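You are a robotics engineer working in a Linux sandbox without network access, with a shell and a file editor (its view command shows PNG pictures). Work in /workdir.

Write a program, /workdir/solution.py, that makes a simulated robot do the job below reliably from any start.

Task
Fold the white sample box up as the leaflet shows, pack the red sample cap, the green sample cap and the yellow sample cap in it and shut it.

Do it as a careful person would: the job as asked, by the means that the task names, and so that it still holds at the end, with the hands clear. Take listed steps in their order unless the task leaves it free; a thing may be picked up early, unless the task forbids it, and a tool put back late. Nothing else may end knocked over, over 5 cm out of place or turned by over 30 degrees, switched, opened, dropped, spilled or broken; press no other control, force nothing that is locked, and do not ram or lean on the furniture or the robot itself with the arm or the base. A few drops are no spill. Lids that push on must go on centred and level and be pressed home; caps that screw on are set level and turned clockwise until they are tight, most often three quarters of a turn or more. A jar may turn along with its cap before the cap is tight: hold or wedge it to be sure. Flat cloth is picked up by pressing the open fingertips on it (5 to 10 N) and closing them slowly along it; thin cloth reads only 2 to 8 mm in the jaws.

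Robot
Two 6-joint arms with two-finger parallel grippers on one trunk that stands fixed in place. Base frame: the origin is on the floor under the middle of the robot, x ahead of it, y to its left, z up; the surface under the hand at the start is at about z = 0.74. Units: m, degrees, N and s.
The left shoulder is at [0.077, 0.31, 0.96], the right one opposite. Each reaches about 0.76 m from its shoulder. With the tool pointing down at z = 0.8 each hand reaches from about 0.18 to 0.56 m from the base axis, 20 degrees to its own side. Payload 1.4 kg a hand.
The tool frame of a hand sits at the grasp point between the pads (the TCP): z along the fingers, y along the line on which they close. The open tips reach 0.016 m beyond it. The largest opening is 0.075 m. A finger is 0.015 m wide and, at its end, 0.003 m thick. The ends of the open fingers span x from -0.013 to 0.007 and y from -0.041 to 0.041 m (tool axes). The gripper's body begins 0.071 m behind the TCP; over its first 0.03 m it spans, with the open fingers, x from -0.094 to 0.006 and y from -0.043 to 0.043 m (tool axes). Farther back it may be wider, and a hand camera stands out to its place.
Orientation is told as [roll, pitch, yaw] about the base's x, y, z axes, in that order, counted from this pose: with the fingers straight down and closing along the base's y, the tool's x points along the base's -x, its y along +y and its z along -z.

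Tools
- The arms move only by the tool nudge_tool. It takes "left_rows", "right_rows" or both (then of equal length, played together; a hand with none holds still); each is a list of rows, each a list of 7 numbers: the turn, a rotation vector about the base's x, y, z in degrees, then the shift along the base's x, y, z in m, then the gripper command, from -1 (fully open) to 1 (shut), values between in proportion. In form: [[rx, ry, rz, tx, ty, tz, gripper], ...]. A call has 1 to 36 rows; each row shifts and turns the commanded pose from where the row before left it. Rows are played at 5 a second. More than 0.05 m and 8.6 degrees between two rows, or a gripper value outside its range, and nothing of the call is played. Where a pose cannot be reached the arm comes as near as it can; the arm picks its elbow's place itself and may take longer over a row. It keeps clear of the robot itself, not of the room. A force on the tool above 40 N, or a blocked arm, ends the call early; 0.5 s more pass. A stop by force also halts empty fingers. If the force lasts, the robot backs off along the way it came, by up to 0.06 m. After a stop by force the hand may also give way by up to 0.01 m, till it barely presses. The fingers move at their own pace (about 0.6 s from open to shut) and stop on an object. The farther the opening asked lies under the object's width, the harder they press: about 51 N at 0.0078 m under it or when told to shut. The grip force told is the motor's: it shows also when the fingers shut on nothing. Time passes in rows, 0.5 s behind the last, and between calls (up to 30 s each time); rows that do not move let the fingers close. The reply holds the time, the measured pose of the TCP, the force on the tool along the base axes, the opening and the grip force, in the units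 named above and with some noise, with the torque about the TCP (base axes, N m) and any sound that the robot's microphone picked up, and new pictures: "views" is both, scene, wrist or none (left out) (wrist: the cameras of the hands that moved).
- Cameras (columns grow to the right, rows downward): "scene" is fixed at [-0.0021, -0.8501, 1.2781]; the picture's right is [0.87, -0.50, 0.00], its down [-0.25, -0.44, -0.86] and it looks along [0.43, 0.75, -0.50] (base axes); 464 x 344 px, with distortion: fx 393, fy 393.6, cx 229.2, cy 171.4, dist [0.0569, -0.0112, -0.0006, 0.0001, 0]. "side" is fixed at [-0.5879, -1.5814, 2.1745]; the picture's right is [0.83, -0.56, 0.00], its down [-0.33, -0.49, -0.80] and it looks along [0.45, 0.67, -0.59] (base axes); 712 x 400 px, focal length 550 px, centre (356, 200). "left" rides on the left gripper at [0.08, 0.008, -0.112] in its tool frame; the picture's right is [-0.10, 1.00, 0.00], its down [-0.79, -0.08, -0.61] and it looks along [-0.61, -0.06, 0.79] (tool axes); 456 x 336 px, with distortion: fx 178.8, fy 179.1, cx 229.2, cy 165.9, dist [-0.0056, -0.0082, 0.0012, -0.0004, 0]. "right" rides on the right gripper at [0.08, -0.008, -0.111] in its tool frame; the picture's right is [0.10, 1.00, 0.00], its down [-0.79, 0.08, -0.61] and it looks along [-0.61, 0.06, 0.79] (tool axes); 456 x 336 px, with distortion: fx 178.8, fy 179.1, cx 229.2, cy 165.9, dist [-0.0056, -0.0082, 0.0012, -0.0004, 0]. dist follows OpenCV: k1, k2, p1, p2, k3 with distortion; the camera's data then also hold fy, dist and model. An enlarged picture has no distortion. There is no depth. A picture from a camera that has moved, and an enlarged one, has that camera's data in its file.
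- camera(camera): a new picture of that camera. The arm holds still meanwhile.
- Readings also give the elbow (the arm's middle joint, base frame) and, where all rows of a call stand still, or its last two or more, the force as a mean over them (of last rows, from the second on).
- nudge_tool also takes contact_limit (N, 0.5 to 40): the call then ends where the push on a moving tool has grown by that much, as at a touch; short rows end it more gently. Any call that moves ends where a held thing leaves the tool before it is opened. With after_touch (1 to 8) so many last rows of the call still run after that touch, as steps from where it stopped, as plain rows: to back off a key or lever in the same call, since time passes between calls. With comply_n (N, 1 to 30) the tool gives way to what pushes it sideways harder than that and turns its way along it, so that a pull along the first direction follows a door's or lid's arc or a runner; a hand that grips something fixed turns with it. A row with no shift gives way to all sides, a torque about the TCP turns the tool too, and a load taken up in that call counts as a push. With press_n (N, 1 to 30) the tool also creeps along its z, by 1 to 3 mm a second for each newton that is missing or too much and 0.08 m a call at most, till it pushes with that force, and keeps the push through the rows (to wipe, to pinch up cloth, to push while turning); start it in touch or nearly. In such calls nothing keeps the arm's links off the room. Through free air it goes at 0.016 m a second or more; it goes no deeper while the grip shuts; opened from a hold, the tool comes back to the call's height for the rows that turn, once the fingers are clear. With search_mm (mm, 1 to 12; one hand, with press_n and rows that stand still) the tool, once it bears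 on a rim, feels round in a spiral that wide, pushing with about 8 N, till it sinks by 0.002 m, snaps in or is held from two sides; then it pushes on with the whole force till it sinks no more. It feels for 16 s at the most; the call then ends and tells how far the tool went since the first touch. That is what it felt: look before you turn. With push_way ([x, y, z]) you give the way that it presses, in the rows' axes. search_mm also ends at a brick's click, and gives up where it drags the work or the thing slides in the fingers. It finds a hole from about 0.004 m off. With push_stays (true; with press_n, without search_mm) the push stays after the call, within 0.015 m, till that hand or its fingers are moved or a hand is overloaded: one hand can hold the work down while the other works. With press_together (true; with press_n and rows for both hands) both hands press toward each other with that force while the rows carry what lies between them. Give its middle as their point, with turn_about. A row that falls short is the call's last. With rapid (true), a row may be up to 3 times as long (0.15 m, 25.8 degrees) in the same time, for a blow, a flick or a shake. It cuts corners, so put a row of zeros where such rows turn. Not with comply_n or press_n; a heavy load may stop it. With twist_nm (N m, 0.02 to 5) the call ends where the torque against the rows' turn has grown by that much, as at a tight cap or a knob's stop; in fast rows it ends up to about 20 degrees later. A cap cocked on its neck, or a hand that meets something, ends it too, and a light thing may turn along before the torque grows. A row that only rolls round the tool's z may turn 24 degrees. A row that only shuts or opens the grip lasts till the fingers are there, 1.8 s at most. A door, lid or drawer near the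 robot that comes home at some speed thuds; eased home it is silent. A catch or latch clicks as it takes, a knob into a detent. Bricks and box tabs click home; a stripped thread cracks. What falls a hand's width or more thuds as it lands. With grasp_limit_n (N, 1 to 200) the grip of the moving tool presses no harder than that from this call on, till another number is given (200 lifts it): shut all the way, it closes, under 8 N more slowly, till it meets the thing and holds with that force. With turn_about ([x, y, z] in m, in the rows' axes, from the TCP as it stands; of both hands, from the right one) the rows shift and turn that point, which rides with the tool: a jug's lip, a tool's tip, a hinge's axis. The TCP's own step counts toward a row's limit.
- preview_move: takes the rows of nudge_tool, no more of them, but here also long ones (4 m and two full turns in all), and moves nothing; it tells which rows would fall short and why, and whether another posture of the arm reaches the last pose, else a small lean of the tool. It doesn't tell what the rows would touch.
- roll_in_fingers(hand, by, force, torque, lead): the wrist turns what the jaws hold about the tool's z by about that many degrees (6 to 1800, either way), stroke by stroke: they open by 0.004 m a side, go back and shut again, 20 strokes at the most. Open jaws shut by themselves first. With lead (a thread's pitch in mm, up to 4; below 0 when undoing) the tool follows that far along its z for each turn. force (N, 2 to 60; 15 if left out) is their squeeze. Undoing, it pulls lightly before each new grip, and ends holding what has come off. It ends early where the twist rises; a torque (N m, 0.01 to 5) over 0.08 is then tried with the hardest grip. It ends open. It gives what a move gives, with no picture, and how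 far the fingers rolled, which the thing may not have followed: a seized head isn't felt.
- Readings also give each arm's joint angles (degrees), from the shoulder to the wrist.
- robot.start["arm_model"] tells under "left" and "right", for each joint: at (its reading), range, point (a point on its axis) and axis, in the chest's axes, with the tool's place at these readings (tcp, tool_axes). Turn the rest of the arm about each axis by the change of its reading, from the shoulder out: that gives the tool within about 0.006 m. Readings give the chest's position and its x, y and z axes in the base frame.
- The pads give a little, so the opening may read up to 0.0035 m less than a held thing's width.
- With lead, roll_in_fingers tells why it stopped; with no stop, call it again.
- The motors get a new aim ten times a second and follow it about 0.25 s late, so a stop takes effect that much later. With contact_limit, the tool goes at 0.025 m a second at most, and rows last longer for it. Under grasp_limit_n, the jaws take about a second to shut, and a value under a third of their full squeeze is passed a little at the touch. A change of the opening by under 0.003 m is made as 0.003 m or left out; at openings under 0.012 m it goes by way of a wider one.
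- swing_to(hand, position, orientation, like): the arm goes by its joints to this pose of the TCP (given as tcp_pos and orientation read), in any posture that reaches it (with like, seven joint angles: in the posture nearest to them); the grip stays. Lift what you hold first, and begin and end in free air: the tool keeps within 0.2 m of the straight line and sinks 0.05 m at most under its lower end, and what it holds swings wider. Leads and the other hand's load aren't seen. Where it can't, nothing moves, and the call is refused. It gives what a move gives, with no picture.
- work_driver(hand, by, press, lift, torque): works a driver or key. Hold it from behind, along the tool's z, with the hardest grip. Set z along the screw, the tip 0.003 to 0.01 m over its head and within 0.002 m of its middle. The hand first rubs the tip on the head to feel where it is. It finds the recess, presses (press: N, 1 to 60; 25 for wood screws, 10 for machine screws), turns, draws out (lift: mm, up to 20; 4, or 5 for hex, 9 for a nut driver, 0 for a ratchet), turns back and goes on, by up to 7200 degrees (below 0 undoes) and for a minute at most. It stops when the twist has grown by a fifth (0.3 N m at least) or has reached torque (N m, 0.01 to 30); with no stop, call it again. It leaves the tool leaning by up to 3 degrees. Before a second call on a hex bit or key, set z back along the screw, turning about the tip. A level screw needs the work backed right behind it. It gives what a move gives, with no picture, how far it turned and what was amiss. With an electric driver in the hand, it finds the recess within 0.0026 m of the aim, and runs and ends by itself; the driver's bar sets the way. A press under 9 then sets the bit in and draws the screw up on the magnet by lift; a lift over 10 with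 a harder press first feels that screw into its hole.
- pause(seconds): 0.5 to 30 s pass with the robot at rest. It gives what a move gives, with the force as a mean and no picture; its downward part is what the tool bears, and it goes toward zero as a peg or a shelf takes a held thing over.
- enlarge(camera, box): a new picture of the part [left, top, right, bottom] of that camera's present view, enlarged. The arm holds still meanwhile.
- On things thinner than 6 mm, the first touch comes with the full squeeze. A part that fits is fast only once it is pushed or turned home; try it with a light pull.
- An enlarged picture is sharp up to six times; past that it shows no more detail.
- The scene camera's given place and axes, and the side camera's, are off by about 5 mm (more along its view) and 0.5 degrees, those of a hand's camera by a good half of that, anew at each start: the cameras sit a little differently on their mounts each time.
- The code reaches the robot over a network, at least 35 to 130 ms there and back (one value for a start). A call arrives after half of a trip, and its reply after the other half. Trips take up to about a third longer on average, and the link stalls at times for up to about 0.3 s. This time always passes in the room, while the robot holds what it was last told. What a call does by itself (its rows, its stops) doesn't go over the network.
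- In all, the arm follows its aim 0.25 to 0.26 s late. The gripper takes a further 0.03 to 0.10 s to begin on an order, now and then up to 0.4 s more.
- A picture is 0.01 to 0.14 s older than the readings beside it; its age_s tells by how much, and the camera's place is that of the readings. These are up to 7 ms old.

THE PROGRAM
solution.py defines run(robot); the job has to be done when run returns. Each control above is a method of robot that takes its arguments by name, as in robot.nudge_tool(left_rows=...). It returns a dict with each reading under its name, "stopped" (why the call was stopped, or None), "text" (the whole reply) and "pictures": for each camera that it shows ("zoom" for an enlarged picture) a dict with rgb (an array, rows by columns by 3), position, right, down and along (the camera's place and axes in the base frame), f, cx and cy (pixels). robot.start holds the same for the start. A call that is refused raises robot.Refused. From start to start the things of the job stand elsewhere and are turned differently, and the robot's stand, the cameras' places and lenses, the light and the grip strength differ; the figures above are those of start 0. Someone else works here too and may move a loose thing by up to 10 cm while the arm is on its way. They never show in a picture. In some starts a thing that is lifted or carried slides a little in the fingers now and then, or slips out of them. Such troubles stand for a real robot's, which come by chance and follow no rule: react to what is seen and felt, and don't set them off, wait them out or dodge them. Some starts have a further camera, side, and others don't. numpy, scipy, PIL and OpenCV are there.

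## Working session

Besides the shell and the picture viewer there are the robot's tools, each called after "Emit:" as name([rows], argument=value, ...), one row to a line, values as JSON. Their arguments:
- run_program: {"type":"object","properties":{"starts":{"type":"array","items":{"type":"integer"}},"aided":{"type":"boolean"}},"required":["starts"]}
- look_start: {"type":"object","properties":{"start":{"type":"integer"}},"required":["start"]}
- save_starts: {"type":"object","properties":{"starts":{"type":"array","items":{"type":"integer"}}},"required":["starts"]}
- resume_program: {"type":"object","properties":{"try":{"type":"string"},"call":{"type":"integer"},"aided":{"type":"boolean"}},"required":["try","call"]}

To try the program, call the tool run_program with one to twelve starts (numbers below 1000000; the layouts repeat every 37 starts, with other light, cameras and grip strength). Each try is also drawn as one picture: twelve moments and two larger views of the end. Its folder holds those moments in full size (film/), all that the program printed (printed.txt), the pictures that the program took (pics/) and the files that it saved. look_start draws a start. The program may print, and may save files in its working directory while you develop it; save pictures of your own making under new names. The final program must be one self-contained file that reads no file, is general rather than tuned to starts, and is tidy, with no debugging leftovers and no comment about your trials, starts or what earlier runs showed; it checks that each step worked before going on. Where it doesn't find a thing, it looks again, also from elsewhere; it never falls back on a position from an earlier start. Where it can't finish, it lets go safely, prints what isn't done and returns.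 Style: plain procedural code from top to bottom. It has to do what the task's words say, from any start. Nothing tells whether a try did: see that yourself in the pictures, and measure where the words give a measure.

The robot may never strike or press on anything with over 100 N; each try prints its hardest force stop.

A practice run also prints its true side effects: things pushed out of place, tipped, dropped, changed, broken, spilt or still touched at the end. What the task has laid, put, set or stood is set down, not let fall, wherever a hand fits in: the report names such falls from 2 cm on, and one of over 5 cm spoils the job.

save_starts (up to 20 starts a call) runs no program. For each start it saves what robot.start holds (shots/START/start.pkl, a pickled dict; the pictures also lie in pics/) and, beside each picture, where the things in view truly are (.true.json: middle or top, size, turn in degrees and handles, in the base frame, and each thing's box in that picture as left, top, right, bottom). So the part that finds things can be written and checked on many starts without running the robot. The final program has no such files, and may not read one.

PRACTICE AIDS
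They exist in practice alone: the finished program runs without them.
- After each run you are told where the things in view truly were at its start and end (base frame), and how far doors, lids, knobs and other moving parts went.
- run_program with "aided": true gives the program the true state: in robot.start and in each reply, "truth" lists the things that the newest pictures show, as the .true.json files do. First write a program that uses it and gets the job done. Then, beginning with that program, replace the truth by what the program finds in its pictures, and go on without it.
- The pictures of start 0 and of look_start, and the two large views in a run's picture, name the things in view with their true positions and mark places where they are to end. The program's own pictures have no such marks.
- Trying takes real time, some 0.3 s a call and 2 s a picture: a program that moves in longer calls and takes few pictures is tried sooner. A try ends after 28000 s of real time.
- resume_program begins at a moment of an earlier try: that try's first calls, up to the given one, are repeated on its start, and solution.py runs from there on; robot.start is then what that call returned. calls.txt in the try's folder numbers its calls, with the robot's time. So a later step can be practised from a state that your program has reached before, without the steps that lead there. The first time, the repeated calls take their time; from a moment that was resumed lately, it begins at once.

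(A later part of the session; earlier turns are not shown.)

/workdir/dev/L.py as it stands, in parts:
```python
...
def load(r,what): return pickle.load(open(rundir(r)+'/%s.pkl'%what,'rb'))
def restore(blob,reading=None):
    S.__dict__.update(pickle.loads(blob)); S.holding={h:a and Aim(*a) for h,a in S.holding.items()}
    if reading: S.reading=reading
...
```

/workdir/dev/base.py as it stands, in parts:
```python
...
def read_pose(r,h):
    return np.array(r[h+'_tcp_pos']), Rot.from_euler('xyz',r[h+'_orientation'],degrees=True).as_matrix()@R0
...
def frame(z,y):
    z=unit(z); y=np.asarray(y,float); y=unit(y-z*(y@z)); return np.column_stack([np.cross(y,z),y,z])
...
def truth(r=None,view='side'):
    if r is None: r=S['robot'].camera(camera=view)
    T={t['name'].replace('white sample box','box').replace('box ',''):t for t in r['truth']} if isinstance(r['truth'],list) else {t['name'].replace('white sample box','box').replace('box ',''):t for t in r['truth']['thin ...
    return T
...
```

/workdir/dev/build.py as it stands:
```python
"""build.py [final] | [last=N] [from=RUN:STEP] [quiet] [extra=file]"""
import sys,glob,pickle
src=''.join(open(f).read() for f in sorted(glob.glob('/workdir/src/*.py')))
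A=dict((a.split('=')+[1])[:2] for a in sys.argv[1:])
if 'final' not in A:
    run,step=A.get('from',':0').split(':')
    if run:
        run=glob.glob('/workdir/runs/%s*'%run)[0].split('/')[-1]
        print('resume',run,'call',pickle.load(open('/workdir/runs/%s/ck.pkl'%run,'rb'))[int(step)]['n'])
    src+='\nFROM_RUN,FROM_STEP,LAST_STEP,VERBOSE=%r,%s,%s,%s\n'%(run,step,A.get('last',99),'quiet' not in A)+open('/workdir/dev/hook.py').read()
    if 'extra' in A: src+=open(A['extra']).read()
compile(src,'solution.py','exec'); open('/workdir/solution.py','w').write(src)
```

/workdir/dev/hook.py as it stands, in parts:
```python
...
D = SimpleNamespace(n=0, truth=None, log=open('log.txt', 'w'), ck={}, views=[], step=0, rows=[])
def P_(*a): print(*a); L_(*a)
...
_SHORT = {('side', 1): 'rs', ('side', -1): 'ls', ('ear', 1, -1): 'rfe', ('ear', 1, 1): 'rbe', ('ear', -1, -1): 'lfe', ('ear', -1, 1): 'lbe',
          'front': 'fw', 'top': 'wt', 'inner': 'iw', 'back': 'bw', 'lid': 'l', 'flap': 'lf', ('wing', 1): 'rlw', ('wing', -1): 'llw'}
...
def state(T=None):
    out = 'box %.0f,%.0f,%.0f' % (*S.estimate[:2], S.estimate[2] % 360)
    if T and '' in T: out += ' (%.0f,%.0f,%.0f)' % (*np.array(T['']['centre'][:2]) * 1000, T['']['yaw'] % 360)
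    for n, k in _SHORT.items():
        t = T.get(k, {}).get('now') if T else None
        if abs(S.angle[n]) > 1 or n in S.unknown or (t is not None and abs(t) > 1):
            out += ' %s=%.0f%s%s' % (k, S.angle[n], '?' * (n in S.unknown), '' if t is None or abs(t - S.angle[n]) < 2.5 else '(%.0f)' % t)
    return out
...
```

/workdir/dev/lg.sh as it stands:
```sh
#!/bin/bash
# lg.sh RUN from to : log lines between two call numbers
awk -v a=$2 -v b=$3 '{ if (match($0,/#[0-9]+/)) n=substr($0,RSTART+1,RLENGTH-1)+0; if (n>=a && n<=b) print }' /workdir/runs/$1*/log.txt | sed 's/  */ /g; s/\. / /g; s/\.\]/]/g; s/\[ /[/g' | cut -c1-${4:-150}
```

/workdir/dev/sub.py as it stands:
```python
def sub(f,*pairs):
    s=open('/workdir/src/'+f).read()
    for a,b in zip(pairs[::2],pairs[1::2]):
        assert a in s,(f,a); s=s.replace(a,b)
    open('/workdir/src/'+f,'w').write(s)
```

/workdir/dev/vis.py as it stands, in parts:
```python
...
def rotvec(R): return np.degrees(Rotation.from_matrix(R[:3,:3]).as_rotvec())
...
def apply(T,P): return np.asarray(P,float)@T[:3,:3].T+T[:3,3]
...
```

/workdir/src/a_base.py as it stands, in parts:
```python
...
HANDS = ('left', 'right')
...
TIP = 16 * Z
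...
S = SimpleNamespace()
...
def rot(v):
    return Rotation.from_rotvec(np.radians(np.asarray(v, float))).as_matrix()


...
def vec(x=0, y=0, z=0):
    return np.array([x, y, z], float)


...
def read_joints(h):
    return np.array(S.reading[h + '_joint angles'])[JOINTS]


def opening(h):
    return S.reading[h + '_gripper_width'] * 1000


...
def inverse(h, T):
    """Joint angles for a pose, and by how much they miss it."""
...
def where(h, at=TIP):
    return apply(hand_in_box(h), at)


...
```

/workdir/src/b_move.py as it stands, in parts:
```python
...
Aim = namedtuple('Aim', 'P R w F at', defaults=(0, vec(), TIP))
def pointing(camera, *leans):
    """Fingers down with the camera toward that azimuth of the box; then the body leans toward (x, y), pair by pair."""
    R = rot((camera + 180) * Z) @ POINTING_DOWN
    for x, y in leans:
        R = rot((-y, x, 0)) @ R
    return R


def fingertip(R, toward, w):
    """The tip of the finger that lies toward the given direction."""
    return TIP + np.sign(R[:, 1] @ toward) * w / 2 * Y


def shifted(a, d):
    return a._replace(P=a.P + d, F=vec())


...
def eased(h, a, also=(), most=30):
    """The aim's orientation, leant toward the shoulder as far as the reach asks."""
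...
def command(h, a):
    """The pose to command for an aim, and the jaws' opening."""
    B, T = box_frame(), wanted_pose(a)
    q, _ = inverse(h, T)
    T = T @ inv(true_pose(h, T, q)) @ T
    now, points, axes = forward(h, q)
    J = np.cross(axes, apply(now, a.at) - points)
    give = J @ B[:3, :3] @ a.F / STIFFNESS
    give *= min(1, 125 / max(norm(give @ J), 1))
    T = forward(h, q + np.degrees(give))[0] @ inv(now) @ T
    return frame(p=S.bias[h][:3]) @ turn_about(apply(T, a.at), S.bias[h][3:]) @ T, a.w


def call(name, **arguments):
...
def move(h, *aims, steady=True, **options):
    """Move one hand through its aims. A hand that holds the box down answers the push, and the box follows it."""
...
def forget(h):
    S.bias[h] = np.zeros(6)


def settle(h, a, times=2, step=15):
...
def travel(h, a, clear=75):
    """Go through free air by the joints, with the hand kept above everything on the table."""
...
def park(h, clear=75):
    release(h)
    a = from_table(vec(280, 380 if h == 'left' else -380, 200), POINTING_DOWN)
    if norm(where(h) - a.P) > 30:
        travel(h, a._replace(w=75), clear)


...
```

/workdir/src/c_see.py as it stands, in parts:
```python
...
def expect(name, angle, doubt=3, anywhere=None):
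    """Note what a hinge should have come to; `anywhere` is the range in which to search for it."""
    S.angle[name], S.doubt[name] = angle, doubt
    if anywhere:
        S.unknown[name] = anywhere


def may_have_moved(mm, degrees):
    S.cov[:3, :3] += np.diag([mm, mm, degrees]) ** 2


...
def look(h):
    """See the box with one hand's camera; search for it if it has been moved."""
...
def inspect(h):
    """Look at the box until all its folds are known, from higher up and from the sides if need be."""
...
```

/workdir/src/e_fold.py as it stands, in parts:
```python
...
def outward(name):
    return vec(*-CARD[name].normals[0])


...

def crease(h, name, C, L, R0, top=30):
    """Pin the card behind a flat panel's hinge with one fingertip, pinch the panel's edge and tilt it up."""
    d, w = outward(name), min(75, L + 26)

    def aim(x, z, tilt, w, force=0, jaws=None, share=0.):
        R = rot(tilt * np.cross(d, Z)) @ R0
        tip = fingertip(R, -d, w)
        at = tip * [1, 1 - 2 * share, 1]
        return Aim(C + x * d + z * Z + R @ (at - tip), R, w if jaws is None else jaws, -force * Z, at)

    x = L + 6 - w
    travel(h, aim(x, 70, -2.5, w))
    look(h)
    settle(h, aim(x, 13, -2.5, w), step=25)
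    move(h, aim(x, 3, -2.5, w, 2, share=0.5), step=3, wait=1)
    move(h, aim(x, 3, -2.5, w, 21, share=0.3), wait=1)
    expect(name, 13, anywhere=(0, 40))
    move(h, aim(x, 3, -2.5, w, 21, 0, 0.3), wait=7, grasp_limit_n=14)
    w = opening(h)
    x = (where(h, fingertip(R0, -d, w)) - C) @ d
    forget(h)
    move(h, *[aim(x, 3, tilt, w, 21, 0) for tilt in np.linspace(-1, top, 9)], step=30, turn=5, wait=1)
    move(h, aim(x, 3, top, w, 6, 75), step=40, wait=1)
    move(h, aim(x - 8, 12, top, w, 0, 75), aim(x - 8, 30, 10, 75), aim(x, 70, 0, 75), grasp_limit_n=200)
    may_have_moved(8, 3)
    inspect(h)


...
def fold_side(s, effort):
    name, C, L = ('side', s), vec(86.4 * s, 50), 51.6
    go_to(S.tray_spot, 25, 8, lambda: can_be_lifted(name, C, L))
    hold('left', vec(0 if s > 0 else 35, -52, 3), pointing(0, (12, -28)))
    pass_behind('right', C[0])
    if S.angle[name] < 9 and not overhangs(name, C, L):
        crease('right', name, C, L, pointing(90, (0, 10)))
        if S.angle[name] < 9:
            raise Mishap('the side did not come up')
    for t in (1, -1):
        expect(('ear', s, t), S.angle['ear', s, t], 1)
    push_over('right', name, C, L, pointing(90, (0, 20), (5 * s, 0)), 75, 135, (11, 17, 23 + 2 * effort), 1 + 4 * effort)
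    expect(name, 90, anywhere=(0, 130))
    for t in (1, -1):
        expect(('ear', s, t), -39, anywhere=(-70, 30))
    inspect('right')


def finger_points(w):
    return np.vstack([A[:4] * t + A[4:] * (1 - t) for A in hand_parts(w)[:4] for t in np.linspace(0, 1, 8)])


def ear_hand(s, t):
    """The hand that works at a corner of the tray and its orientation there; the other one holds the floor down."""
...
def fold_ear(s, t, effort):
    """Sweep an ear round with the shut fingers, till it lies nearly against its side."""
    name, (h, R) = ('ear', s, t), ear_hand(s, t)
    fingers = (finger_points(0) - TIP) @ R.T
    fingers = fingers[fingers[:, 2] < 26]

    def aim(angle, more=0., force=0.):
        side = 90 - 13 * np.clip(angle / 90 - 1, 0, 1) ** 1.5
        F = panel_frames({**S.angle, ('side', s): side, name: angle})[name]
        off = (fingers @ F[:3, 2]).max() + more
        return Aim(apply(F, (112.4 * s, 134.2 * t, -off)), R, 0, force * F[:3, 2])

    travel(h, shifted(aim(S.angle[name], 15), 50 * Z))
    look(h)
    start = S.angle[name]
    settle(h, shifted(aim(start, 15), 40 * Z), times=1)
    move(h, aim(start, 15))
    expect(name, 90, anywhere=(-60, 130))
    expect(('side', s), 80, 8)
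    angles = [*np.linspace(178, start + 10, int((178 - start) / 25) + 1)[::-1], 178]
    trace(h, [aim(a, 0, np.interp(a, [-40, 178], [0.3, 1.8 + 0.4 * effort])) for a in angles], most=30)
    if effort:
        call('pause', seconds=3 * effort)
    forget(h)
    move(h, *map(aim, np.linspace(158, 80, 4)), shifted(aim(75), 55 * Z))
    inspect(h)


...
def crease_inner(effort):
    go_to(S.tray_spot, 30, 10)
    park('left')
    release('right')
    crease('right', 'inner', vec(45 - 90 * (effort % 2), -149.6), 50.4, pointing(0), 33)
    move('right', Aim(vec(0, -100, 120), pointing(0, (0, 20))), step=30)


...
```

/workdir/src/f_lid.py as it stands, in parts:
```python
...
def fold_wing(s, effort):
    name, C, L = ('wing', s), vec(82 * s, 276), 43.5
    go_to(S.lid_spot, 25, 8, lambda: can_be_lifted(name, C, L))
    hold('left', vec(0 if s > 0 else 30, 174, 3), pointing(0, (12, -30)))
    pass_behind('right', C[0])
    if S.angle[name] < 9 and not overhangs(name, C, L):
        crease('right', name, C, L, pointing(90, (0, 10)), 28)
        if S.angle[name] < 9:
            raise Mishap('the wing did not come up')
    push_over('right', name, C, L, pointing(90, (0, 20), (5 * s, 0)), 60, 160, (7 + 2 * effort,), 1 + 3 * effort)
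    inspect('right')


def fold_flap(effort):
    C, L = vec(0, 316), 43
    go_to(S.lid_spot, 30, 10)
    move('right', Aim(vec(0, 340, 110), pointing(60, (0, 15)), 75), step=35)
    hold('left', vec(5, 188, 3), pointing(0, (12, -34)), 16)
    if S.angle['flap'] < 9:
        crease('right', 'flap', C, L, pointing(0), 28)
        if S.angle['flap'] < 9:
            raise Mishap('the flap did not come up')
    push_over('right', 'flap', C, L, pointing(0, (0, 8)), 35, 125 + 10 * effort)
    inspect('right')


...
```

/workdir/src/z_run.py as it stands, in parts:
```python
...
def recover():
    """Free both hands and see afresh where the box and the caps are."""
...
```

```bash
cd /workdir; cat > dev/x1.py <<'E'

def _tcrease(h, name, C, L, R0, top, N, Q0, Q):
    d, w = outward(name), min(75, L + 26)
    def aim(x, z, tilt, w, force=0, jaws=None, share=0.):
        R = rot(tilt * np.cross(d, Z)) @ R0
        tip = fingertip(R, -d, w)
        at = tip * [1, 1 - 2 * share, 1]
        return Aim(C + x * d + z * Z + R @ (at - tip), R, w if jaws is None else jaws, -force * Z, at)
    x = L + 6 - w
    travel(h, aim(x, 70, -2.5, w)); look(h)
    settle(h, aim(x, 13, -2.5, w), step=25)
    move(h, aim(x, 3, -2.5, w, 2, share=0.5), step=3, wait=1)
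    move(h, aim(x, 3, -2.5, w, N, share=0.3), wait=1)
    expect(name, 13, anywhere=(0, 40))
    move(h, aim(x, 3, -2.5, w, N, 0, 0.3), wait=7, grasp_limit_n=Q0)
    w = opening(h); out = '%s N%d Q%d/%d w%.0f g%.0f' % (name, N, Q0, Q, w, S.reading[h + '_grasp_force'])
    x = (where(h, fingertip(R0, -d, w)) - C) @ d
    forget(h)
    for a, b in ((-2.5, top / 3), (top / 3, 2 * top / 3), (2 * top / 3, top)):
        move(h, *[aim(x, 3, tilt, w, N, 0) for tilt in np.linspace(a, b, 4)[1:]], step=30, turn=5, wait=1, grasp_limit_n=Q)
        call('camera', camera='side' if 'side' in S.robot.start['pictures'] else 'scene')
        t = D.truth.get(_SHORT[name], {}).get('now', -1)
        out += ' | %.0f: w%.0f g%.0f Fz%.0f x%.0f th%.0f' % (b, opening(h), S.reading[h + '_grasp_force'], S.reading[h + '_contact_force'][2], (where(h, fingertip(R0, -d, opening(h))) - C) @ d, t)
    move(h, aim(x, 3, top, w, 6, 75), step=40, wait=1)
    move(h, aim(x - 8, 12, top, w, 0, 75), aim(x - 8, 30, 10, 75), aim(x, 70, 0, 75), grasp_limit_n=200)
    may_have_moved(8, 3); inspect(h)
    P_(out, '->', state(D.truth))
def do_job():
    park('left')
    for a in ((('side', 1), vec(86.4, 50), 51.6, pointing(90, (0, 10)), 30, 18, 9, 9), (('side', -1), vec(-86.4, 50), 51.6, pointing(90, (0, 10)), 30, 15, 7, 7),
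              ('inner', vec(45, -149.6), 50.4, pointing(0), 33, 18, 13, 8), (('wing', 1), vec(82, 276), 43.5, pointing(90, (0, 10)), 30, 14, 6, 6),
              (('wing', -1), vec(-82, 276), 43.5, pointing(90, (0, 10)), 30, 15, 10, 5), ('flap', vec(0, 316), 43, pointing(0), 30, 16, 9, 9)):
        try: _tcrease('right', *a)
        except Mishap as e: P_(a[0], e); recover()
E
python3 dev/build.py from=076:3 extra=dev/x1.py
```

```text
resume 076_start2 call 24
```

Emit:
resume_program(try="076_start2", call=24, aided=true)

```text
start 2: the program ran to its end; ended at 200 s after 100 calls; force stops 0; side effects: none; picture: runs/077_start2/film.png
truly, at the start (base frame, m): white sample box middle [0.409, -0.18, 0.741], turned 172.0 degrees; red sample cap middle [0.278, 0.177, 0.753], turned 145.0 degrees; white sample box inside top [0.409, -0.182, 0.743], turned 172.0 degrees; green sample cap middle [0.496, 0.147, 0.753], turned 28.0 degrees; yellow sample cap middle [0.381, 0.129, 0.753], turned 1.0 degrees; white sample box right side middle [0.298, -0.164, 0.741], turned to 0.0 degrees (shut 90.0, open 0.0); white sample box right front ear middle [0.315, -0.048, 0.741], turned to -0.0 degrees (shut 90.0, open 0.0); white sample box front wall middle [0.426, -0.064, 0.741], turned to -0.0 degrees (shut 90.0, open 0.0); white sample box right back ear middle [0.282, -0.28, 0.741], turned to 0.0 degrees (shut 90.0, open 0.0); purple paste jar middle [0.235, 0.345, 0.759], turned -90.0 degrees; white sample box inner wall middle [0.434, -0.007, 0.741], turned to 0.0 degrees (shut 90.0, open 0.0); white sample box wall top middle [0.43, -0.035, 0.741], turned to -0.0 degrees (shut 90.0, open 0.0); white sample box back wall middle [0.393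, -0.296, 0.741], turned to -0.0 degrees (shut 90.0, open 0.0); white sample box left side middle [0.52, -0.196, 0.741], turned to 0.0 degrees (shut 90.0, open 0.0); teal box middle [0.42, 0.43, 0.767], turned -90.0 degrees; white sample box left front ear middle [0.537, -0.08, 0.741], turned to -0.0 degrees (shut 90.0, open 0.0)
truly, at the end (base frame, m): white sample box middle [0.405, -0.173, 0.742], turned 176.0 degrees; red sample cap middle [0.278, 0.177, 0.753], turned 145.0 degrees; white sample box inside top [0.405, -0.175, 0.743], turned 176.0 degrees; green sample cap middle [0.496, 0.147, 0.753], turned 28.0 degrees; yellow sample cap middle [0.381, 0.129, 0.753], turned 1.0 degrees; white sample box lid flap middle [0.383, -0.509, 0.745], turned to 8.4 degrees (shut 90.0, open 0.0); white sample box lid middle [0.39, -0.402, 0.741], turned to 0.0 degrees (shut 90.0, open 0.0); white sample box right lid wing middle [0.288, -0.398, 0.742], turned to 0.1 degrees (shut 90.0, open 0.0); white sample box left lid wing middle [0.491, -0.412, 0.742], turned to 0.1 degrees (shut 90.0, open 0.0); purple paste jar middle [0.235, 0.345, 0.759], turned -90.0 degrees; white paste jar middle [0.235, 0.515, 0.759], turned -90.0 degrees; white sample box back wall middle [0.397, -0.29, 0.742], turned to -0.0 degrees (shut 90.0, open 0.0); white sample box right back ear middle [0.286, -0.282, 0.747], turned to 0.0 degrees (shut 90.0, open 0.0); white sample box left back ear middle [0.509, -0.297, 0.742], turned to 0.0 degrees (shut 90.0, open 0.0); teal box middle [0.42, 0.43, 0.767], turned -90.0 degrees; white sample box right side middle [0.294, -0.166, 0.747], turned to 11.5 degrees (shut 90.0, open 0.0)
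truly, parts that move: white sample box right side turns from 90 (shut) to 0 (open) degrees: 0 at the start, 0 to 26.9 on the way, 11.5 at the end; white sample box right front ear turns from 90 (shut) to 0 (open) degrees: -0 at the start, -0 to -0 on the way, 0 at the end; white sample box front wall turns from 90 (shut) to 0 (open) degrees: -0 at the start, -0.1 to -0 on the way, -0 at the end; white sample box right back ear turns from 90 (shut) to 0 (open) degrees: 0 at the start, 0 to 0 on the way, 0 at the end; white sample box inner wall turns from 90 (shut) to 0 (open) degrees: 0 at the start, -1.2 to 13.6 on the way, -1.2 at the end; white sample box wall top turns from 90 (shut) to 0 (open) degrees: -0 at the start, -0 to 14.2 on the way, 4.1 at the end; white sample box back wall turns from 90 (shut) to 0 (open) degrees: -0 at the start, -0 to -0 on the way, -0 at the end; white sample box left side turns from 90 (shut) to 0 (open) degrees: 0 at the start, 0 to 0 on the way, 0 at the end
('side', 1) N18 Q9/9 w66 g6 | 10: w64 g10 Fz17 x-10 th15 | 20: w60 g8 Fz16 x-8 th27 | 30: w40 g0 Fz16 x-6 th12 -> box 404,-173,177 (403,-172,177) rs=10
('side', -1) N15 Q7/7 w64 g7 | 10: w44 g0 Fz16 x-11 th0 | 20: w19 g0 Fz13 x-9 th0 | 30: w0 g44 Fz15 x-7 th0 -> box 408,-173,177 (408,-173,177) rs=11
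inner N18 Q13/8 w67 g11 | 11: w66 g6 Fz17 x-16 th7 | 22: w63 g6 Fz17 x-14 th14 | 33: w50 g0 Fz16 x-11 th-1 -> box 408,-173,177 (408,-173,177) rs=11 wt=0(4) iw=4(-1)
('wing', 1) N14 Q6/6 w62 g5 | 10: w58 g8 Fz14 x-11 th15 | 20: w40 g0 Fz9 x-10 th0 | 30: w14 g0 Fz10 x-6 th0 -> box 405,-175,176 (404,-175,176) rs=11 iw=4
('wing', -1) N15 Q10/5 w55 g6 | 10: w31 g0 Fz16 x-8 th0 | 20: w0 g44 Fz14 x-5 th0 | 30: w0 g44 Fz16 x-6 th0 -> box 406,-174,176 (406,-175,176) rs=11 iw=4
flap N16 Q9/9 w62 g6 | 10: w59 g9 Fz16 x-17 th17 | 20: w40 g0 Fz14 x-14 th8 | 30: w4 g0 Fz10 x-7 th8 -> box 406,-174,176 (405,-173,176) rs=11 iw=4 lf=15(8)
The box is folded, packed and shut.
calls 124 clock 200.0
```

```bash
cd /workdir; python3 - <<'E'
exec(open('dev/L.py').read())
for r in load('076','rows'):
    if r[0] in (38,39,75,76,154,155,166,167,178,179): print(r[0],r[4]['right_gripper_width'],r[4]['right_grasp_force'],r[4]['right_contact_force'],r[4]['right_orientation'],r[4]['right_ft_torque'], [k for k in r[4] if 'left' not in k and 'right' not in k])
E
grep -n "crease\|pinch" dev/t*.py dev/e1[0-9].py | head -20
```

```text
38 0.0644 12.4 [-1.8, -0.5, 25.2] [-1.5, -8.6, 87.1] [-0.02, -0.34, -0.03] ['stopped', 'clock', 'chest position', 'chest axes']
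39 0.0554 7.1 [-2.2, 0.9, 17.9] [30.3, -7.2, 82.7] [-0.09, -0.44, -0.06] ['stopped', 'clock', 'chest position', 'chest axes']
75 0.0612 11.0 [1.0, 0.4, 21.4] [2.9, -8.0, 88.8] [-0.01, 0.55, -0.01] ['stopped', 'clock', 'chest position', 'chest axes']
76 0.0443 0.1 [0.8, 0.5, -1.6] [-31.0, -7.7, 93.5] [0.04, -0.03, -0.01] ['stopped', 'clock', 'chest position', 'chest axes', 'stops so far']
154 0.0684 12.2 [0.5, 0.4, 20.1] [-3.2, -0.6, -2.7] [-0.48, 0.04, 0.01] ['stopped', 'clock', 'chest position', 'chest axes', 'stops so far']
155 0.0529 0.0 [-0.8, 1.7, 18.7] [30.3, -0.1, -3.2] [-0.28, 0.01, 0.03] ['stopped', 'clock', 'chest position', 'chest axes', 'stops so far']
166 0.0677 9.6 [-0.2, -0.4, 19.9] [-3.4, -0.4, -2.6] [-0.27, -0.02, -0.02] ['stopped', 'clock', 'chest position', 'chest axes', 'stops so far']
167 0.0454 0.1 [-1.1, 1.2, 19.6] [28.6, -5.0, -1.7] [-0.96, -0.55, 0.22] ['stopped', 'clock', 'chest position', 'chest axes', 'stops so far']
178 0.0666 14.0 [1.2, 1.5, 19.8] [-3.2, -0.6, -7.1] [-0.66, 0.1, 0.0] ['stopped', 'clock', 'chest position', 'chest axes', 'stops so far']
179 0.0526 6.3 [-0.2, 2.4, 16.5] [32.4, -1.3, -8.0] [-0.29, 0.06, 0.0] ['stopped', 'clock', 'chest position', 'chest axes', 'stops so far']
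dev/e10.py:3:    pinch('right',(-82,265),(-1,0),43.5,ori(90,0,0),top=28); T=loc('pinched')
dev/e10.py:4:    pinch('right',(30,316),(0,1),43,ori(0),top=28); T=loc('pinched')
```

```bash
cd /workdir; python3 - <<'E'
exec(open('dev/L.py').read())
for run in ('074','075','076','077'):
    try: R=load(run,'rows'); restore(load(run,'ck')[max(load(run,'ck'))]['S']) if load(run,'ck') else None
    except Exception as e: print(run,e); continue
    big=[]
    for i,r in enumerate(R[:-1]):
        if r[1]!='nudge_tool' or len(r)<8: continue
        for h in HANDS:
            if h+'_rows' not in r[3]: continue
            T=r[7][h][0].copy()
            for row in r[3][h+'_rows']: T=frame(rot(row[:3])@T[:3,:3],T[:3,3]+np.array(row[3:6])*1000)
            S.reading=r[4]; M=read_pose(h); off=norm((T-M)[:3,3]); 
            if off>100 or r[4].get('stopped'): big.append((off,r[0],h,norm(rotvec(T@inv(M))).round(0),(inverse(h,T)[0]-read_joints(h)).round(0),bool(r[4].get('stopped')),r[2][-25:]))
    for b in sorted(big,key=lambda b:-b[0])[:7]+[b for b in big if b[5]]: print(run,'%.0f'%b[0],*b[1:])
E
```

```text
075 138 93 right 25.0 [-0.  6.  5. 14. -4.  2.] True fold_side/crease
075 115 93 left 19.0 [-0.  6.  3.  9.  6. -3.] True fold_side/crease
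075 109 158 left 17.0 [ 0.  6.  3.  7.  6. -2.] False fold_ear/trace
075 109 157 left 18.0 [ 0.  6.  3.  7.  6. -2.] False fold_ear/trace
075 108 182 left 17.0 [-0.  7.  3.  6.  7. -2.] False fold_ear/trace
075 108 183 left 17.0 [-0.  7.  3.  6.  7. -2.] False fold_ear/trace
075 108 195 left 17.0 [-0.  6.  3.  6.  7. -2.] False fold_ear/trace
075 115 93 left 19.0 [-0.  6.  3.  9.  6. -3.] True fold_side/crease
075 138 93 right 25.0 [-0.  6.  5. 14. -4.  2.] True fold_side/crease
076 124 76 right 22.0 [ 0.  6.  4. 12. -4.  2.] True fold_side/crease
076 113 76 left 19.0 [ 0.  6.  3.  8.  6. -2.] True fold_side/crease
076 109 140 left 17.0 [-0.  6.  3.  7.  5. -2.] False fold_ear/trace
076 109 141 left 17.0 [-0.  6.  3.  7.  6. -2.] False fold_ear/trace
076 108 107 left 17.0 [-1.  6.  4.  5.  7. -2.] False fold_side/push_over/trace
076 108 124 left 17.0 [ 0.  6.  4.  7.  4. -2.] False fold_ear/trace
076 108 135 left 18.0 [-0.  6.  3.  8.  5. -2.] False fold_ear/trace
076 113 76 left 19.0 [ 0.  6.  3.  8.  6. -2.] True fold_side/crease
076 124 76 right 22.0 [ 0.  6.  4. 12. -4.  2.] True fold_side/crease
```

```bash
cd /workdir; python3 - <<'E'
exec(open('dev/sub.py').read())
sub('b_move.py',"give *= min(1, 125 / max(norm(give @ J), 1))","give *= min(1, 125 / max(norm(give @ J), 1), 19 / max(np.degrees(norm(give @ axes)), 1))")
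sub('e_fold.py',"def crease(h, name, C, L, R0, top=30):","def crease(h, name, C, L, R0, top, effort):",
'''    x = L + 6 - w
    travel(h, aim(x, 70, -2.5, w))
    look(h)
    settle(h, aim(x, 13, -2.5, w), step=25)
    move(h, aim(x, 3, -2.5, w, 2, share=0.5), step=3, wait=1)
    move(h, aim(x, 3, -2.5, w, 21, share=0.3), wait=1)
    expect(name, 13, anywhere=(0, 40))
    move(h, aim(x, 3, -2.5, w, 21, 0, 0.3), wait=7, grasp_limit_n=14)
''','''    x, level = L + 6 - w, -3 - effort
    travel(h, aim(x, 70, level, w))
    look(h)
    settle(h, aim(x, 13, level, w), step=25)
    move(h, aim(x, 3, level, w, 2, share=0.5), step=3, wait=1)
    move(h, aim(x, 3, level, w, 21, share=0.3), wait=1)
    expect(name, 10, anywhere=(0, 40))
    move(h, aim(x, 3, level, w, 21, 0, 0.3), wait=7, grasp_limit_n=14)
''',
'''    move(h, aim(x, 3, top, w, 6, 75), step=40, wait=1)
    move(h, aim(x - 8, 12, top, w, 0, 75), aim(x - 8, 30, 10, 75), aim(x, 70, 0, 75), grasp_limit_n=200)
''','''    move(h, aim(x, 3, top, 75, 6), step=40, wait=1)
    move(h, aim(x - 4, 12, top, 75), aim(x - 4, 30, 10, 75), aim(x + 45, 70, 0, 75), grasp_limit_n=200)
''',
"crease('right', name, C, L, pointing(90, (0, 10)))","crease('right', name, C, L, pointing(90, (0, 10)), 26, effort)",
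"vec(45 - 90 * (effort % 2), -149.6), 50.4, pointing(0), 33)","vec(45, -149.6), 50.4, pointing(0), 33, effort)",
'''    name, (h, R) = ('ear', s, t), ear_hand(s, t)
    fingers = (finger_points(0) - TIP) @ R.T
    fingers = fingers[fingers[:, 2] < 26]

    def aim(angle, more=0., force=0.):
''','''    name, (h, upright) = ('ear', s, t), ear_hand(s, t)

    def aim(angle, more=0., force=0.):
        fingers = (finger_points(0) - TIP) @ R.T
''',
'''        off = (fingers @ F[:3, 2]).max() + more
        return Aim(apply(F, (112.4 * s, 134.2 * t, -off)), R, 0, force * F[:3, 2])

    travel(h, shifted(aim(S.angle[name], 15), 50 * Z))''','''        off = (fingers[fingers[:, 2] < 22] @ F[:3, 2]).max() + more
        return Aim(apply(F, (117 * s, np.interp(angle, [-40, 30], [124, 134]) * t, -off)), R, 0, force * F[:3, 2])

    R = upright
    for _ in range(2):
        a = aim(S.angle[name], 12)
        R = eased(h, a._replace(R=upright), [a.P + 45 * Z], 21)
    travel(h, shifted(aim(S.angle[name], 12), 45 * Z))''',
'''    settle(h, shifted(aim(start, 15), 40 * Z), times=1)
    move(h, aim(start, 15))''','''    settle(h, shifted(aim(start, 12), 33 * Z), times=1)
    move(h, aim(start, 12))''')
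sub('f_lid.py',"pointing(90, (0, 10)), 28)","pointing(90, (0, 10)), 26, effort)","C, L, pointing(0), 28)","C, L, pointing(0), 26, effort)")
E
python3 dev/dry.py only=ear; D=0,-25,0 python3 dev/dry.py only=ear
```

```text
edge 190 [ 402. -175.  180.] [402.  30. 180.]
edge 290 [ 385. -175.  180.] [385.  30. 180.]
edge 340 [ 410. -175.  180.] [410.  30. 180.]
edge 190 [ 402. -175.  180.] [402.  30. 180.]
edge 290 [ 385. -175.  180.] [385.  30. 180.]
edge 340 [ 410. -175.  180.] [410.  30. 180.]
```

```bash
cd /workdir; python3 dev/build.py from=076:3 last=14
```

```text
resume 076_start2 call 24
```

Emit:
resume_program(try="076_start2", call=24, aided=true)

```text
start 2: the program ran to its end; ended at 462 s after 258 calls; force stops 0; side effects: none; picture: runs/078_start2/film.png
truly, at the start (base frame, m): white sample box middle [0.409, -0.18, 0.741], turned 172.0 degrees; red sample cap middle [0.278, 0.177, 0.753], turned 145.0 degrees; white sample box inside top [0.409, -0.182, 0.743], turned 172.0 degrees; green sample cap middle [0.496, 0.147, 0.753], turned 28.0 degrees; yellow sample cap middle [0.381, 0.129, 0.753], turned 1.0 degrees; white sample box right side middle [0.298, -0.164, 0.741], turned to 0.0 degrees (shut 90.0, open 0.0); white sample box right front ear middle [0.315, -0.048, 0.741], turned to -0.0 degrees (shut 90.0, open 0.0); white sample box front wall middle [0.426, -0.064, 0.741], turned to -0.0 degrees (shut 90.0, open 0.0); white sample box right back ear middle [0.282, -0.28, 0.741], turned to 0.0 degrees (shut 90.0, open 0.0); purple paste jar middle [0.235, 0.345, 0.759], turned -90.0 degrees; white sample box inner wall middle [0.434, -0.007, 0.741], turned to 0.0 degrees (shut 90.0, open 0.0); white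 sample box wall top middle [0.43, -0.035, 0.741], turned to -0.0 degrees (shut 90.0, open 0.0); white sample box back wall middle [0.393, -0.296, 0.741], turned to -0.0 degrees (shut 90.0, open 0.0); white sample box left side middle [0.52, -0.196, 0.741], turned to 0.0 degrees (shut 90.0, open 0.0); teal box middle [0.42, 0.43, 0.767], turned -90.0 degrees; white sample box left front ear middle [0.537, -0.08, 0.741], turned to -0.0 degrees (shut 90.0, open 0.0)
truly, at the end (base frame, m): white sample box middle [0.406, -0.04, 0.742], turned 180.0 degrees; red sample cap middle [0.278, 0.177, 0.753], turned 145.0 degrees; white sample box inside top [0.406, -0.041, 0.743], turned 180.0 degrees; green sample cap middle [0.496, 0.147, 0.753], turned 28.0 degrees; yellow sample cap middle [0.381, 0.129, 0.753], turned 1.0 degrees; white sample box wall top middle [0.407, 0.049, 0.793], turned to 80.8 degrees (shut 90.0, open 0.0); white sample box inner wall middle [0.407, 0.045, 0.768], turned to 98.3 degrees (shut 90.0, open 0.0); white sample box front wall middle [0.407, 0.052, 0.767], turned to 89.5 degrees (shut 90.0, open 0.0); white sample box right front ear middle [0.349, 0.049, 0.768], turned to 89.6 degrees (shut 90.0, open 0.0); white sample box left front ear middle [0.463, 0.048, 0.766], turned to 89.6 degrees (shut 90.0, open 0.0); white sample box right side middle [0.319, -0.039, 0.767], turned to 88.8 degrees (shut 90.0, open 0.0); white sample box left side middle [0.492, -0.04, 0.767], turned to 91.3 degrees (shut 90.0, open 0.0); white sample box right back ear middle [0.347, -0.126, 0.768], turned to 93.6 degrees (shut 90.0, open 0.0); white sample box left back ear middle [0.463, -0.129, 0.766], turned to 87.8 degrees (shut 90.0, open 0.0);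 white sample box right lid wing middle [0.302, -0.272, 0.742], turned to 0.0 degrees (shut 90.0, open 0.0); white sample box back wall middle [0.405, -0.157, 0.742], turned to 0.1 degrees (shut 90.0, open 0.0)
truly, parts that move: white sample box right side turns from 90 (shut) to 0 (open) degrees: 0 at the start, 0 to 160.1 on the way, 88.8 at the end; white sample box right front ear turns from 90 (shut) to 0 (open) degrees: -0 at the start, -75.1 to 172 on the way, 89.6 at the end; white sample box front wall turns from 90 (shut) to 0 (open) degrees: -0 at the start, -0.2 to 90.8 on the way, 89.5 at the end; white sample box right back ear turns from 90 (shut) to 0 (open) degrees: 0 at the start, -75 to 172 on the way, 93.6 at the end; white sample box inner wall turns from 90 (shut) to 0 (open) degrees: 0 at the start, 0 to 110.3 on the way, 98.3 at the end; white sample box wall top turns from 90 (shut) to 0 (open) degrees: -0 at the start, -0 to 97.3 on the way, 80.8 at the end; white sample box back wall turns from 90 (shut) to 0 (open) degrees: -0 at the start, -2.2 to 0.1 on the way, 0.1 at the end; white sample box left side turns from 90 (shut) to 0 (open) degrees: 0 at the start, 0 to 160.7 on the way, 91.3 at the end
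3@24 a side is up x1: box 404,-176,179 (407,-173,180) rs=91(88) rfe=-36 rbe=-35
Trouble before a side is up: the side did not come up
4@61 a side is up x2: box 404,-177,178 (403,-176,177) rs=88 ls=94 rfe=-37 rbe=-37 lfe=-43 lbe=-42
5@127 a back ear is in x1: box 402,-178,177 (403,-177,177) rs=88 ls=83 rfe=-37 rbe=-37 lfe=-43 lbe=89
6@143 a back ear is in x1: box 402,-178,177 (403,-177,177) rs=82 ls=83 rfe=-37 rbe=95 lfe=-43 lbe=89
7@159 the inner wall is off the table x2: box 402,-176,177 (403,-176,177) rs=82 ls=84 rfe=-37 rbe=95 lfe=-43 lbe=89 wt=0(3) iw=12
8@183 a front ear is in x1: box 403,-177,177 (403,-176,177) rs=82 ls=80 rfe=-37 rbe=95 lfe=94 lbe=88 wt=0(3) iw=14(10)
9@204 a front ear is in x1: box 403,-178,177 (403,-176,177) rs=71 ls=80 rfe=95 rbe=95 lfe=94 lbe=88 wt=0(3) iw=14(10)
10@220 a side is upright x1: box 402,-178,177 (403,-176,177) rs=88 ls=80 rfe=95 rbe=95 lfe=94 lbe=88 wt=0(3) iw=14(10)
11@224 a side is upright x1: box 403,-177,177 (403,-176,177) rs=89 ls=91 rfe=95 rbe=95 lfe=94 lbe=88 wt=0(3) iw=14(10)
12@228 the front wall is up x1: box 401,-176,178 (403,-176,177) rs=88 ls=91 rfe=95 rbe=95 lfe=94 lbe=88 fw=43(40) wt=1(6) iw=14
#265 HEARD roll_front click, click
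13@238 the tabs are locked x1: box 399,-176,178 (403,-176,177) rs=87 ls=91 rfe=95(90) rbe=95 lfe=94(90) lbe=88 fw=89 wt=81 iw=98
14@268 the tray stands by the caps x1: box 403,-40,180 (406,-40,180) rs=85(89) ls=90 rfe=95(90) rbe=95 lfe=94(90) lbe=89 fw=87 wt=81 iw=98
calls 282 clock 461.9
```

```bash
cd /workdir; dev/lg.sh 078 71 80; dev/lg.sh 078 95 104;  python3 - <<'E'
exec(open('dev/L.py').read())
for r in load('078','rows'):
    if 'crease' in r[2] and r[1]=='nudge_tool' and r[4]['right_contact_force'][2]>10: print(r[0],r[4]['right_gripper_width'],r[4]['right_grasp_force'],r[4]['right_contact_force'],r[4]['right_orientation'],r[4]['right_ft_torque'])
E
python3 dev/build.py from=078:14
```

```text
#71 SEE r fold_side/crease/look ok 140/0.97 box 406,-174,180 (407,-174,180) rs=88 rfe=-37 rbe=-36
 #72 fold_side/crease/settle l [39 -58 -0] w0 F[0 -1 18] r [-107 51 12] w75 F[2 1 1]
 lag r [-0.1 -1.5 -1.1] aim [-69 50 13]
 #73 fold_side/crease/settle l [40 -58 -0] w0 F[1 -0 18] r [-106 50 11] w75 F[-0 1 0]
 lag r [-0.4 0.3 0.1] aim [-69 50 13]
 #74 fold_side/crease l [40 -58 -0] w0 F[1 -1 17] r [-106 49 3] w75 F[2 1 3]
 #75 fold_side/crease l [40 -58 -0] w0 F[1 -1 17] r [-105 48 1] w74 F[5 0 21]
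 #76 fold_side/crease l [40 -58 -0] w0 F[1 -0 17] r [-108 50 -0] w55 F[-1 -0 21]
 #77 fold_side/crease l [40 -58 -0] w0 F[-0 -1 15] r [-103 50 13] w46 F[-1 -0 18]
 #78 fold_side/crease l [40 -58 -0] w0 F[1 -0 18] r [-119 49 23] w75 F[-0 0 3]
 #79 fold_side/crease l [40 -57 -0] w0 F[1 -1 18] r [-163 50 72] w75 F[3 -0 -0]
#80 SEE r fold_side/crease/inspect/look ok 96/1.00 box 407,-175,179 (406,-174,180) rs=88 ls=6 rfe=-37 rbe=-36
 #95 fold_side/hold l [36 -51 15] w0 F[1 -1 0]
 #96 fold_side/hold l [38 -56 4] w0 F[0 -1 3]
 #97 fold_side/hold l [41 -58 -0] w0 F[-0 -1 17]
 #98 fold_side/pass_behind l [41 -58 -0] w0 F[1 -1 17] r [44 114 99] w75 F[-1 -0 -0]
 #99 fold_side/pass_behind l [40 -59 -0] w0 F[1 0 16] r [-43 113 99] w75 F[2 -1 -0]
 #100 fold_side/crease/travel r [-107 50 66] w75 F[1 0 0]
#101 SEE r fold_side/crease/look ok 132/0.96 box 406,-174,180 (406,-174,180) rs=88 ls=8 rfe=-37 rbe=-37
 #102 fold_side/crease/settle l [41 -57 -0] w0 F[1 -1 18] r [-108 50 12] w75 F[-1 -0 -0]
 lag r [1.3 -0.6 -1 ] aim [-69 50 13]
 #103 fold_side/crease/settle l [41 -57 -0] w0 F[1 -0 17] r [-105 50 9] w75 F[0 0 1]
 lag r [-1 0.1 0.7] aim [-69 50 13]
 #104 fold_side/crease l [41 -57 -0] w0 F[1 -0 16] r [-106 50 4] w75 F[3 2 4]
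37 0.0745 0.0 [2.1, 0.0, 24.1] [-1.3, -8.6, 87.0] [-0.05, 0.71, 0.1]
38 0.0637 9.2 [0.1, 0.2, 24.7] [-1.4, -8.6, 86.9] [-0.04, -0.08, -0.06]
39 0.0504 6.7 [1.4, 1.2, 21.3] [26.8, -7.3, 83.0] [-0.14, -0.77, -0.05]
75 0.0745 0.1 [-4.8, 0.0, 21.0] [3.6, -8.1, 88.9] [-0.05, -0.72, 0.02]
76 0.0551 11.1 [1.3, 0.0, 21.1] [3.0, -7.9, 88.8] [-0.05, 0.62, -0.04]
77 0.0464 12.0 [1.2, 0.3, 17.8] [-25.4, -8.6, 93.1] [0.04, 0.51, -0.05]
105 0.0745 0.1 [-4.8, 0.4, 20.8] [4.4, -8.4, 88.3] [-0.02, -0.76, 0.0]
106 0.0515 10.3 [1.2, 0.5, 21.6] [3.2, -7.9, 88.6] [-0.01, 0.62, -0.03]
107 0.0472 14.0 [-0.6, 0.5, 19.8] [-25.1, -8.6, 92.7] [-0.05, 0.51, -0.03]
166 0.0749 0.0 [-0.5, -1.8, 20.8] [-3.1, -0.3, -2.2] [0.33, -0.14, 0.04]
167 0.0673 8.8 [0.0, -0.2, 19.9] [-3.2, -0.3, -2.3] [-0.26, -0.02, 0.03]
168 0.0338 0.1 [-0.3, -0.3, 17.0] [29.7, -0.2, -3.4] [-0.18, -0.04, 0.1]
177 0.0745 0.1 [-0.1, -2.6, 18.8] [-3.7, 0.2, -2.9] [0.64, -0.16, 0.02]
178 0.0619 12.7 [-0.2, 0.1, 20.0] [-3.4, 0.0, -3.3] [-0.31, 0.02, -0.01]
179 0.0526 14.9 [0.9, 0.2, 20.5] [31.2, -0.1, -3.6] [-0.44, 0.03, 0.04]
resume 078_start2 call 268
```

Emit:
resume_program(try="078_start2", call=268, aided=true)

```text
start 2: the program ran to its end; ended at 796 s after 199 calls; force stops 0; side effects: none; picture: runs/079_start2/film.png
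truly, at the start (base frame, m): white sample box middle [0.409, -0.18, 0.741], turned 172.0 degrees; red sample cap middle [0.278, 0.177, 0.753], turned 145.0 degrees; white sample box inside top [0.409, -0.182, 0.743], turned 172.0 degrees; green sample cap middle [0.496, 0.147, 0.753], turned 28.0 degrees; yellow sample cap middle [0.381, 0.129, 0.753], turned 1.0 degrees; white sample box right side middle [0.298, -0.164, 0.741], turned to 0.0 degrees (shut 90.0, open 0.0); white sample box right front ear middle [0.315, -0.048, 0.741], turned to -0.0 degrees (shut 90.0, open 0.0); white sample box front wall middle [0.426, -0.064, 0.741], turned to -0.0 degrees (shut 90.0, open 0.0); white sample box right back ear middle [0.282, -0.28, 0.741], turned to 0.0 degrees (shut 90.0, open 0.0); purple paste jar middle [0.235, 0.345, 0.759], turned -90.0 degrees; white sample box inner wall middle [0.434, -0.007, 0.741], turned to 0.0 degrees (shut 90.0, open 0.0); white sample box wall top middle [0.43, -0.035, 0.741], turned to -0.0 degrees (shut 90.0, open 0.0); white sample box back wall middle [0.393, -0.296, 0.741], turned to -0.0 degrees (shut 90.0, open 0.0); white sample box left side middle [0.52, -0.196, 0.741], turned to 0.0 degrees (shut 90.0, open 0.0); teal box middle [0.42, 0.43, 0.767], turned -90.0 degrees; white sample box left front ear middle [0.537, -0.08, 0.741], turned to -0.0 degrees (shut 90.0, open 0.0)
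truly, at the end (base frame, m): white sample box middle [0.405, 0.031, 0.741], turned -175.0 degrees; red sample cap middle [0.403, -0.011, 0.756], turned -147.0 degrees; white sample box inside top [0.405, 0.03, 0.743], turned -175.0 degrees; green sample cap middle [0.431, 0.058, 0.756], turned 53.0 degrees; yellow sample cap middle [0.359, 0.054, 0.756], turned -81.0 degrees; white sample box right front ear middle [0.339, 0.114, 0.768], turned to 89.6 degrees (shut 90.0, open 0.0); white sample box wall top middle [0.397, 0.12, 0.793], turned to 81.9 degrees (shut 90.0, open 0.0); white sample box front wall middle [0.396, 0.123, 0.767], turned to 89.5 degrees (shut 90.0, open 0.0); white sample box inner wall middle [0.397, 0.116, 0.768], turned to 97.3 degrees (shut 90.0, open 0.0); white sample box right side middle [0.318, 0.024, 0.767], turned to 88.8 degrees (shut 90.0, open 0.0); purple paste jar middle [0.235, 0.345, 0.759], turned -90.0 degrees; white sample box right lid wing middle [0.329, -0.209, 0.755], turned to 44.2 degrees (shut 90.0, open 0.0); white sample box left front ear middle [0.453, 0.125, 0.766], turned to 89.6 degrees (shut 90.0, open 0.0); white sample box lid flap middle [0.434, -0.304, 0.742], turned to 0.1 degrees (shut 90.0, open 0.0); white sample box lid middle [0.425, -0.197, 0.741], turned to 0.0 degrees (shut 90.0, open 0.0); white sample box right back ear middle [0.354, -0.06, 0.768], turned to 93.5 degrees (shut 90.0, open 0.0)
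truly, parts that move: white sample box right side turns from 90 (shut) to 0 (open) degrees: 0 at the start, 0 to 160.1 on the way, 88.8 at the end; white sample box right front ear turns from 90 (shut) to 0 (open) degrees: -0 at the start, -75.1 to 172 on the way, 89.6 at the end; white sample box front wall turns from 90 (shut) to 0 (open) degrees: -0 at the start, -0.2 to 90.8 on the way, 89.5 at the end; white sample box right back ear turns from 90 (shut) to 0 (open) degrees: 0 at the start, -75 to 172 on the way, 93.5 at the end; white sample box inner wall turns from 90 (shut) to 0 (open) degrees: 0 at the start, 0 to 110.3 on the way, 97.3 at the end; white sample box wall top turns from 90 (shut) to 0 (open) degrees: -0 at the start, -0 to 97.3 on the way, 81.9 at the end; white sample box back wall turns from 90 (shut) to 0 (open) degrees: -0 at the start, -2 to 0.2 on the way, -0 at the end; white sample box left side turns from 90 (shut) to 0 (open) degrees: 0 at the start, 0 to 160.7 on the way, 91.3 at the end
14@268 the tray stands by the caps x1: box 404,-39,180 (406,-39,180) rs=85(89) ls=90 rfe=95(90) rbe=95 lfe=94(90) lbe=89 fw=87 wt=81 iw=98
15@282 the red cap is packed x1: box 404,-39,180 (406,-39,180) rs=85(89) ls=90 rfe=95(90) rbe=95 lfe=94(90) lbe=89 fw=87 wt=81 iw=98
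16@296 the green cap is packed x1: box 404,-39,180 (406,-39,180) rs=85(89) ls=90 rfe=95(90) rbe=95 lfe=94(90) lbe=89 fw=87 wt=81 iw=98
17@311 the yellow cap is packed x1: box 404,-39,180 (406,-39,180) rs=85(89) ls=90 rfe=95(90) rbe=95 lfe=94(90) lbe=89 fw=87 wt=81 iw=98
#360 STOP fold_wing/push_over stopped in row 11 (left hand): the arm was blocked (hand on something outside); the comman
Trouble before a wing is up: stopped in row 11 (left hand): the arm was blocked (hand on something outside); the commanded pose is now the measured one
#386 STOP fold_wing/push_over stopped in row 11 (left hand): the arm was blocked (hand on something outside); the comman
Trouble before a wing is up: stopped in row 11 (left hand): the arm was blocked (hand on something outside); the commanded pose is now the measured one
#413 STOP fold_wing/push_over/trace stopped in row 2 (left hand): the arm was blocked (hand on something outside); the command
Trouble before a wing is up: stopped in row 2 (left hand): the arm was blocked (hand on something outside); the commanded pose is now the measured one
#451 STOP fold_wing/push_over/trace stopped in row 2 (left hand): the arm was blocked (hand on something outside); the command
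Trouble before a wing is up: stopped in row 2 (left hand): the arm was blocked (hand on something outside); the commanded pose is now the measured one
18@326 a wing is up x4: box 404,28,185 (405,31,185) rs=90 ls=91 rfe=95(90) rbe=95 lfe=94(90) lbe=88 fw=88 wt=81 iw=98 rlw=44
The job is not finished: could not see to it that a wing is up
calls 467 clock 795.7
```

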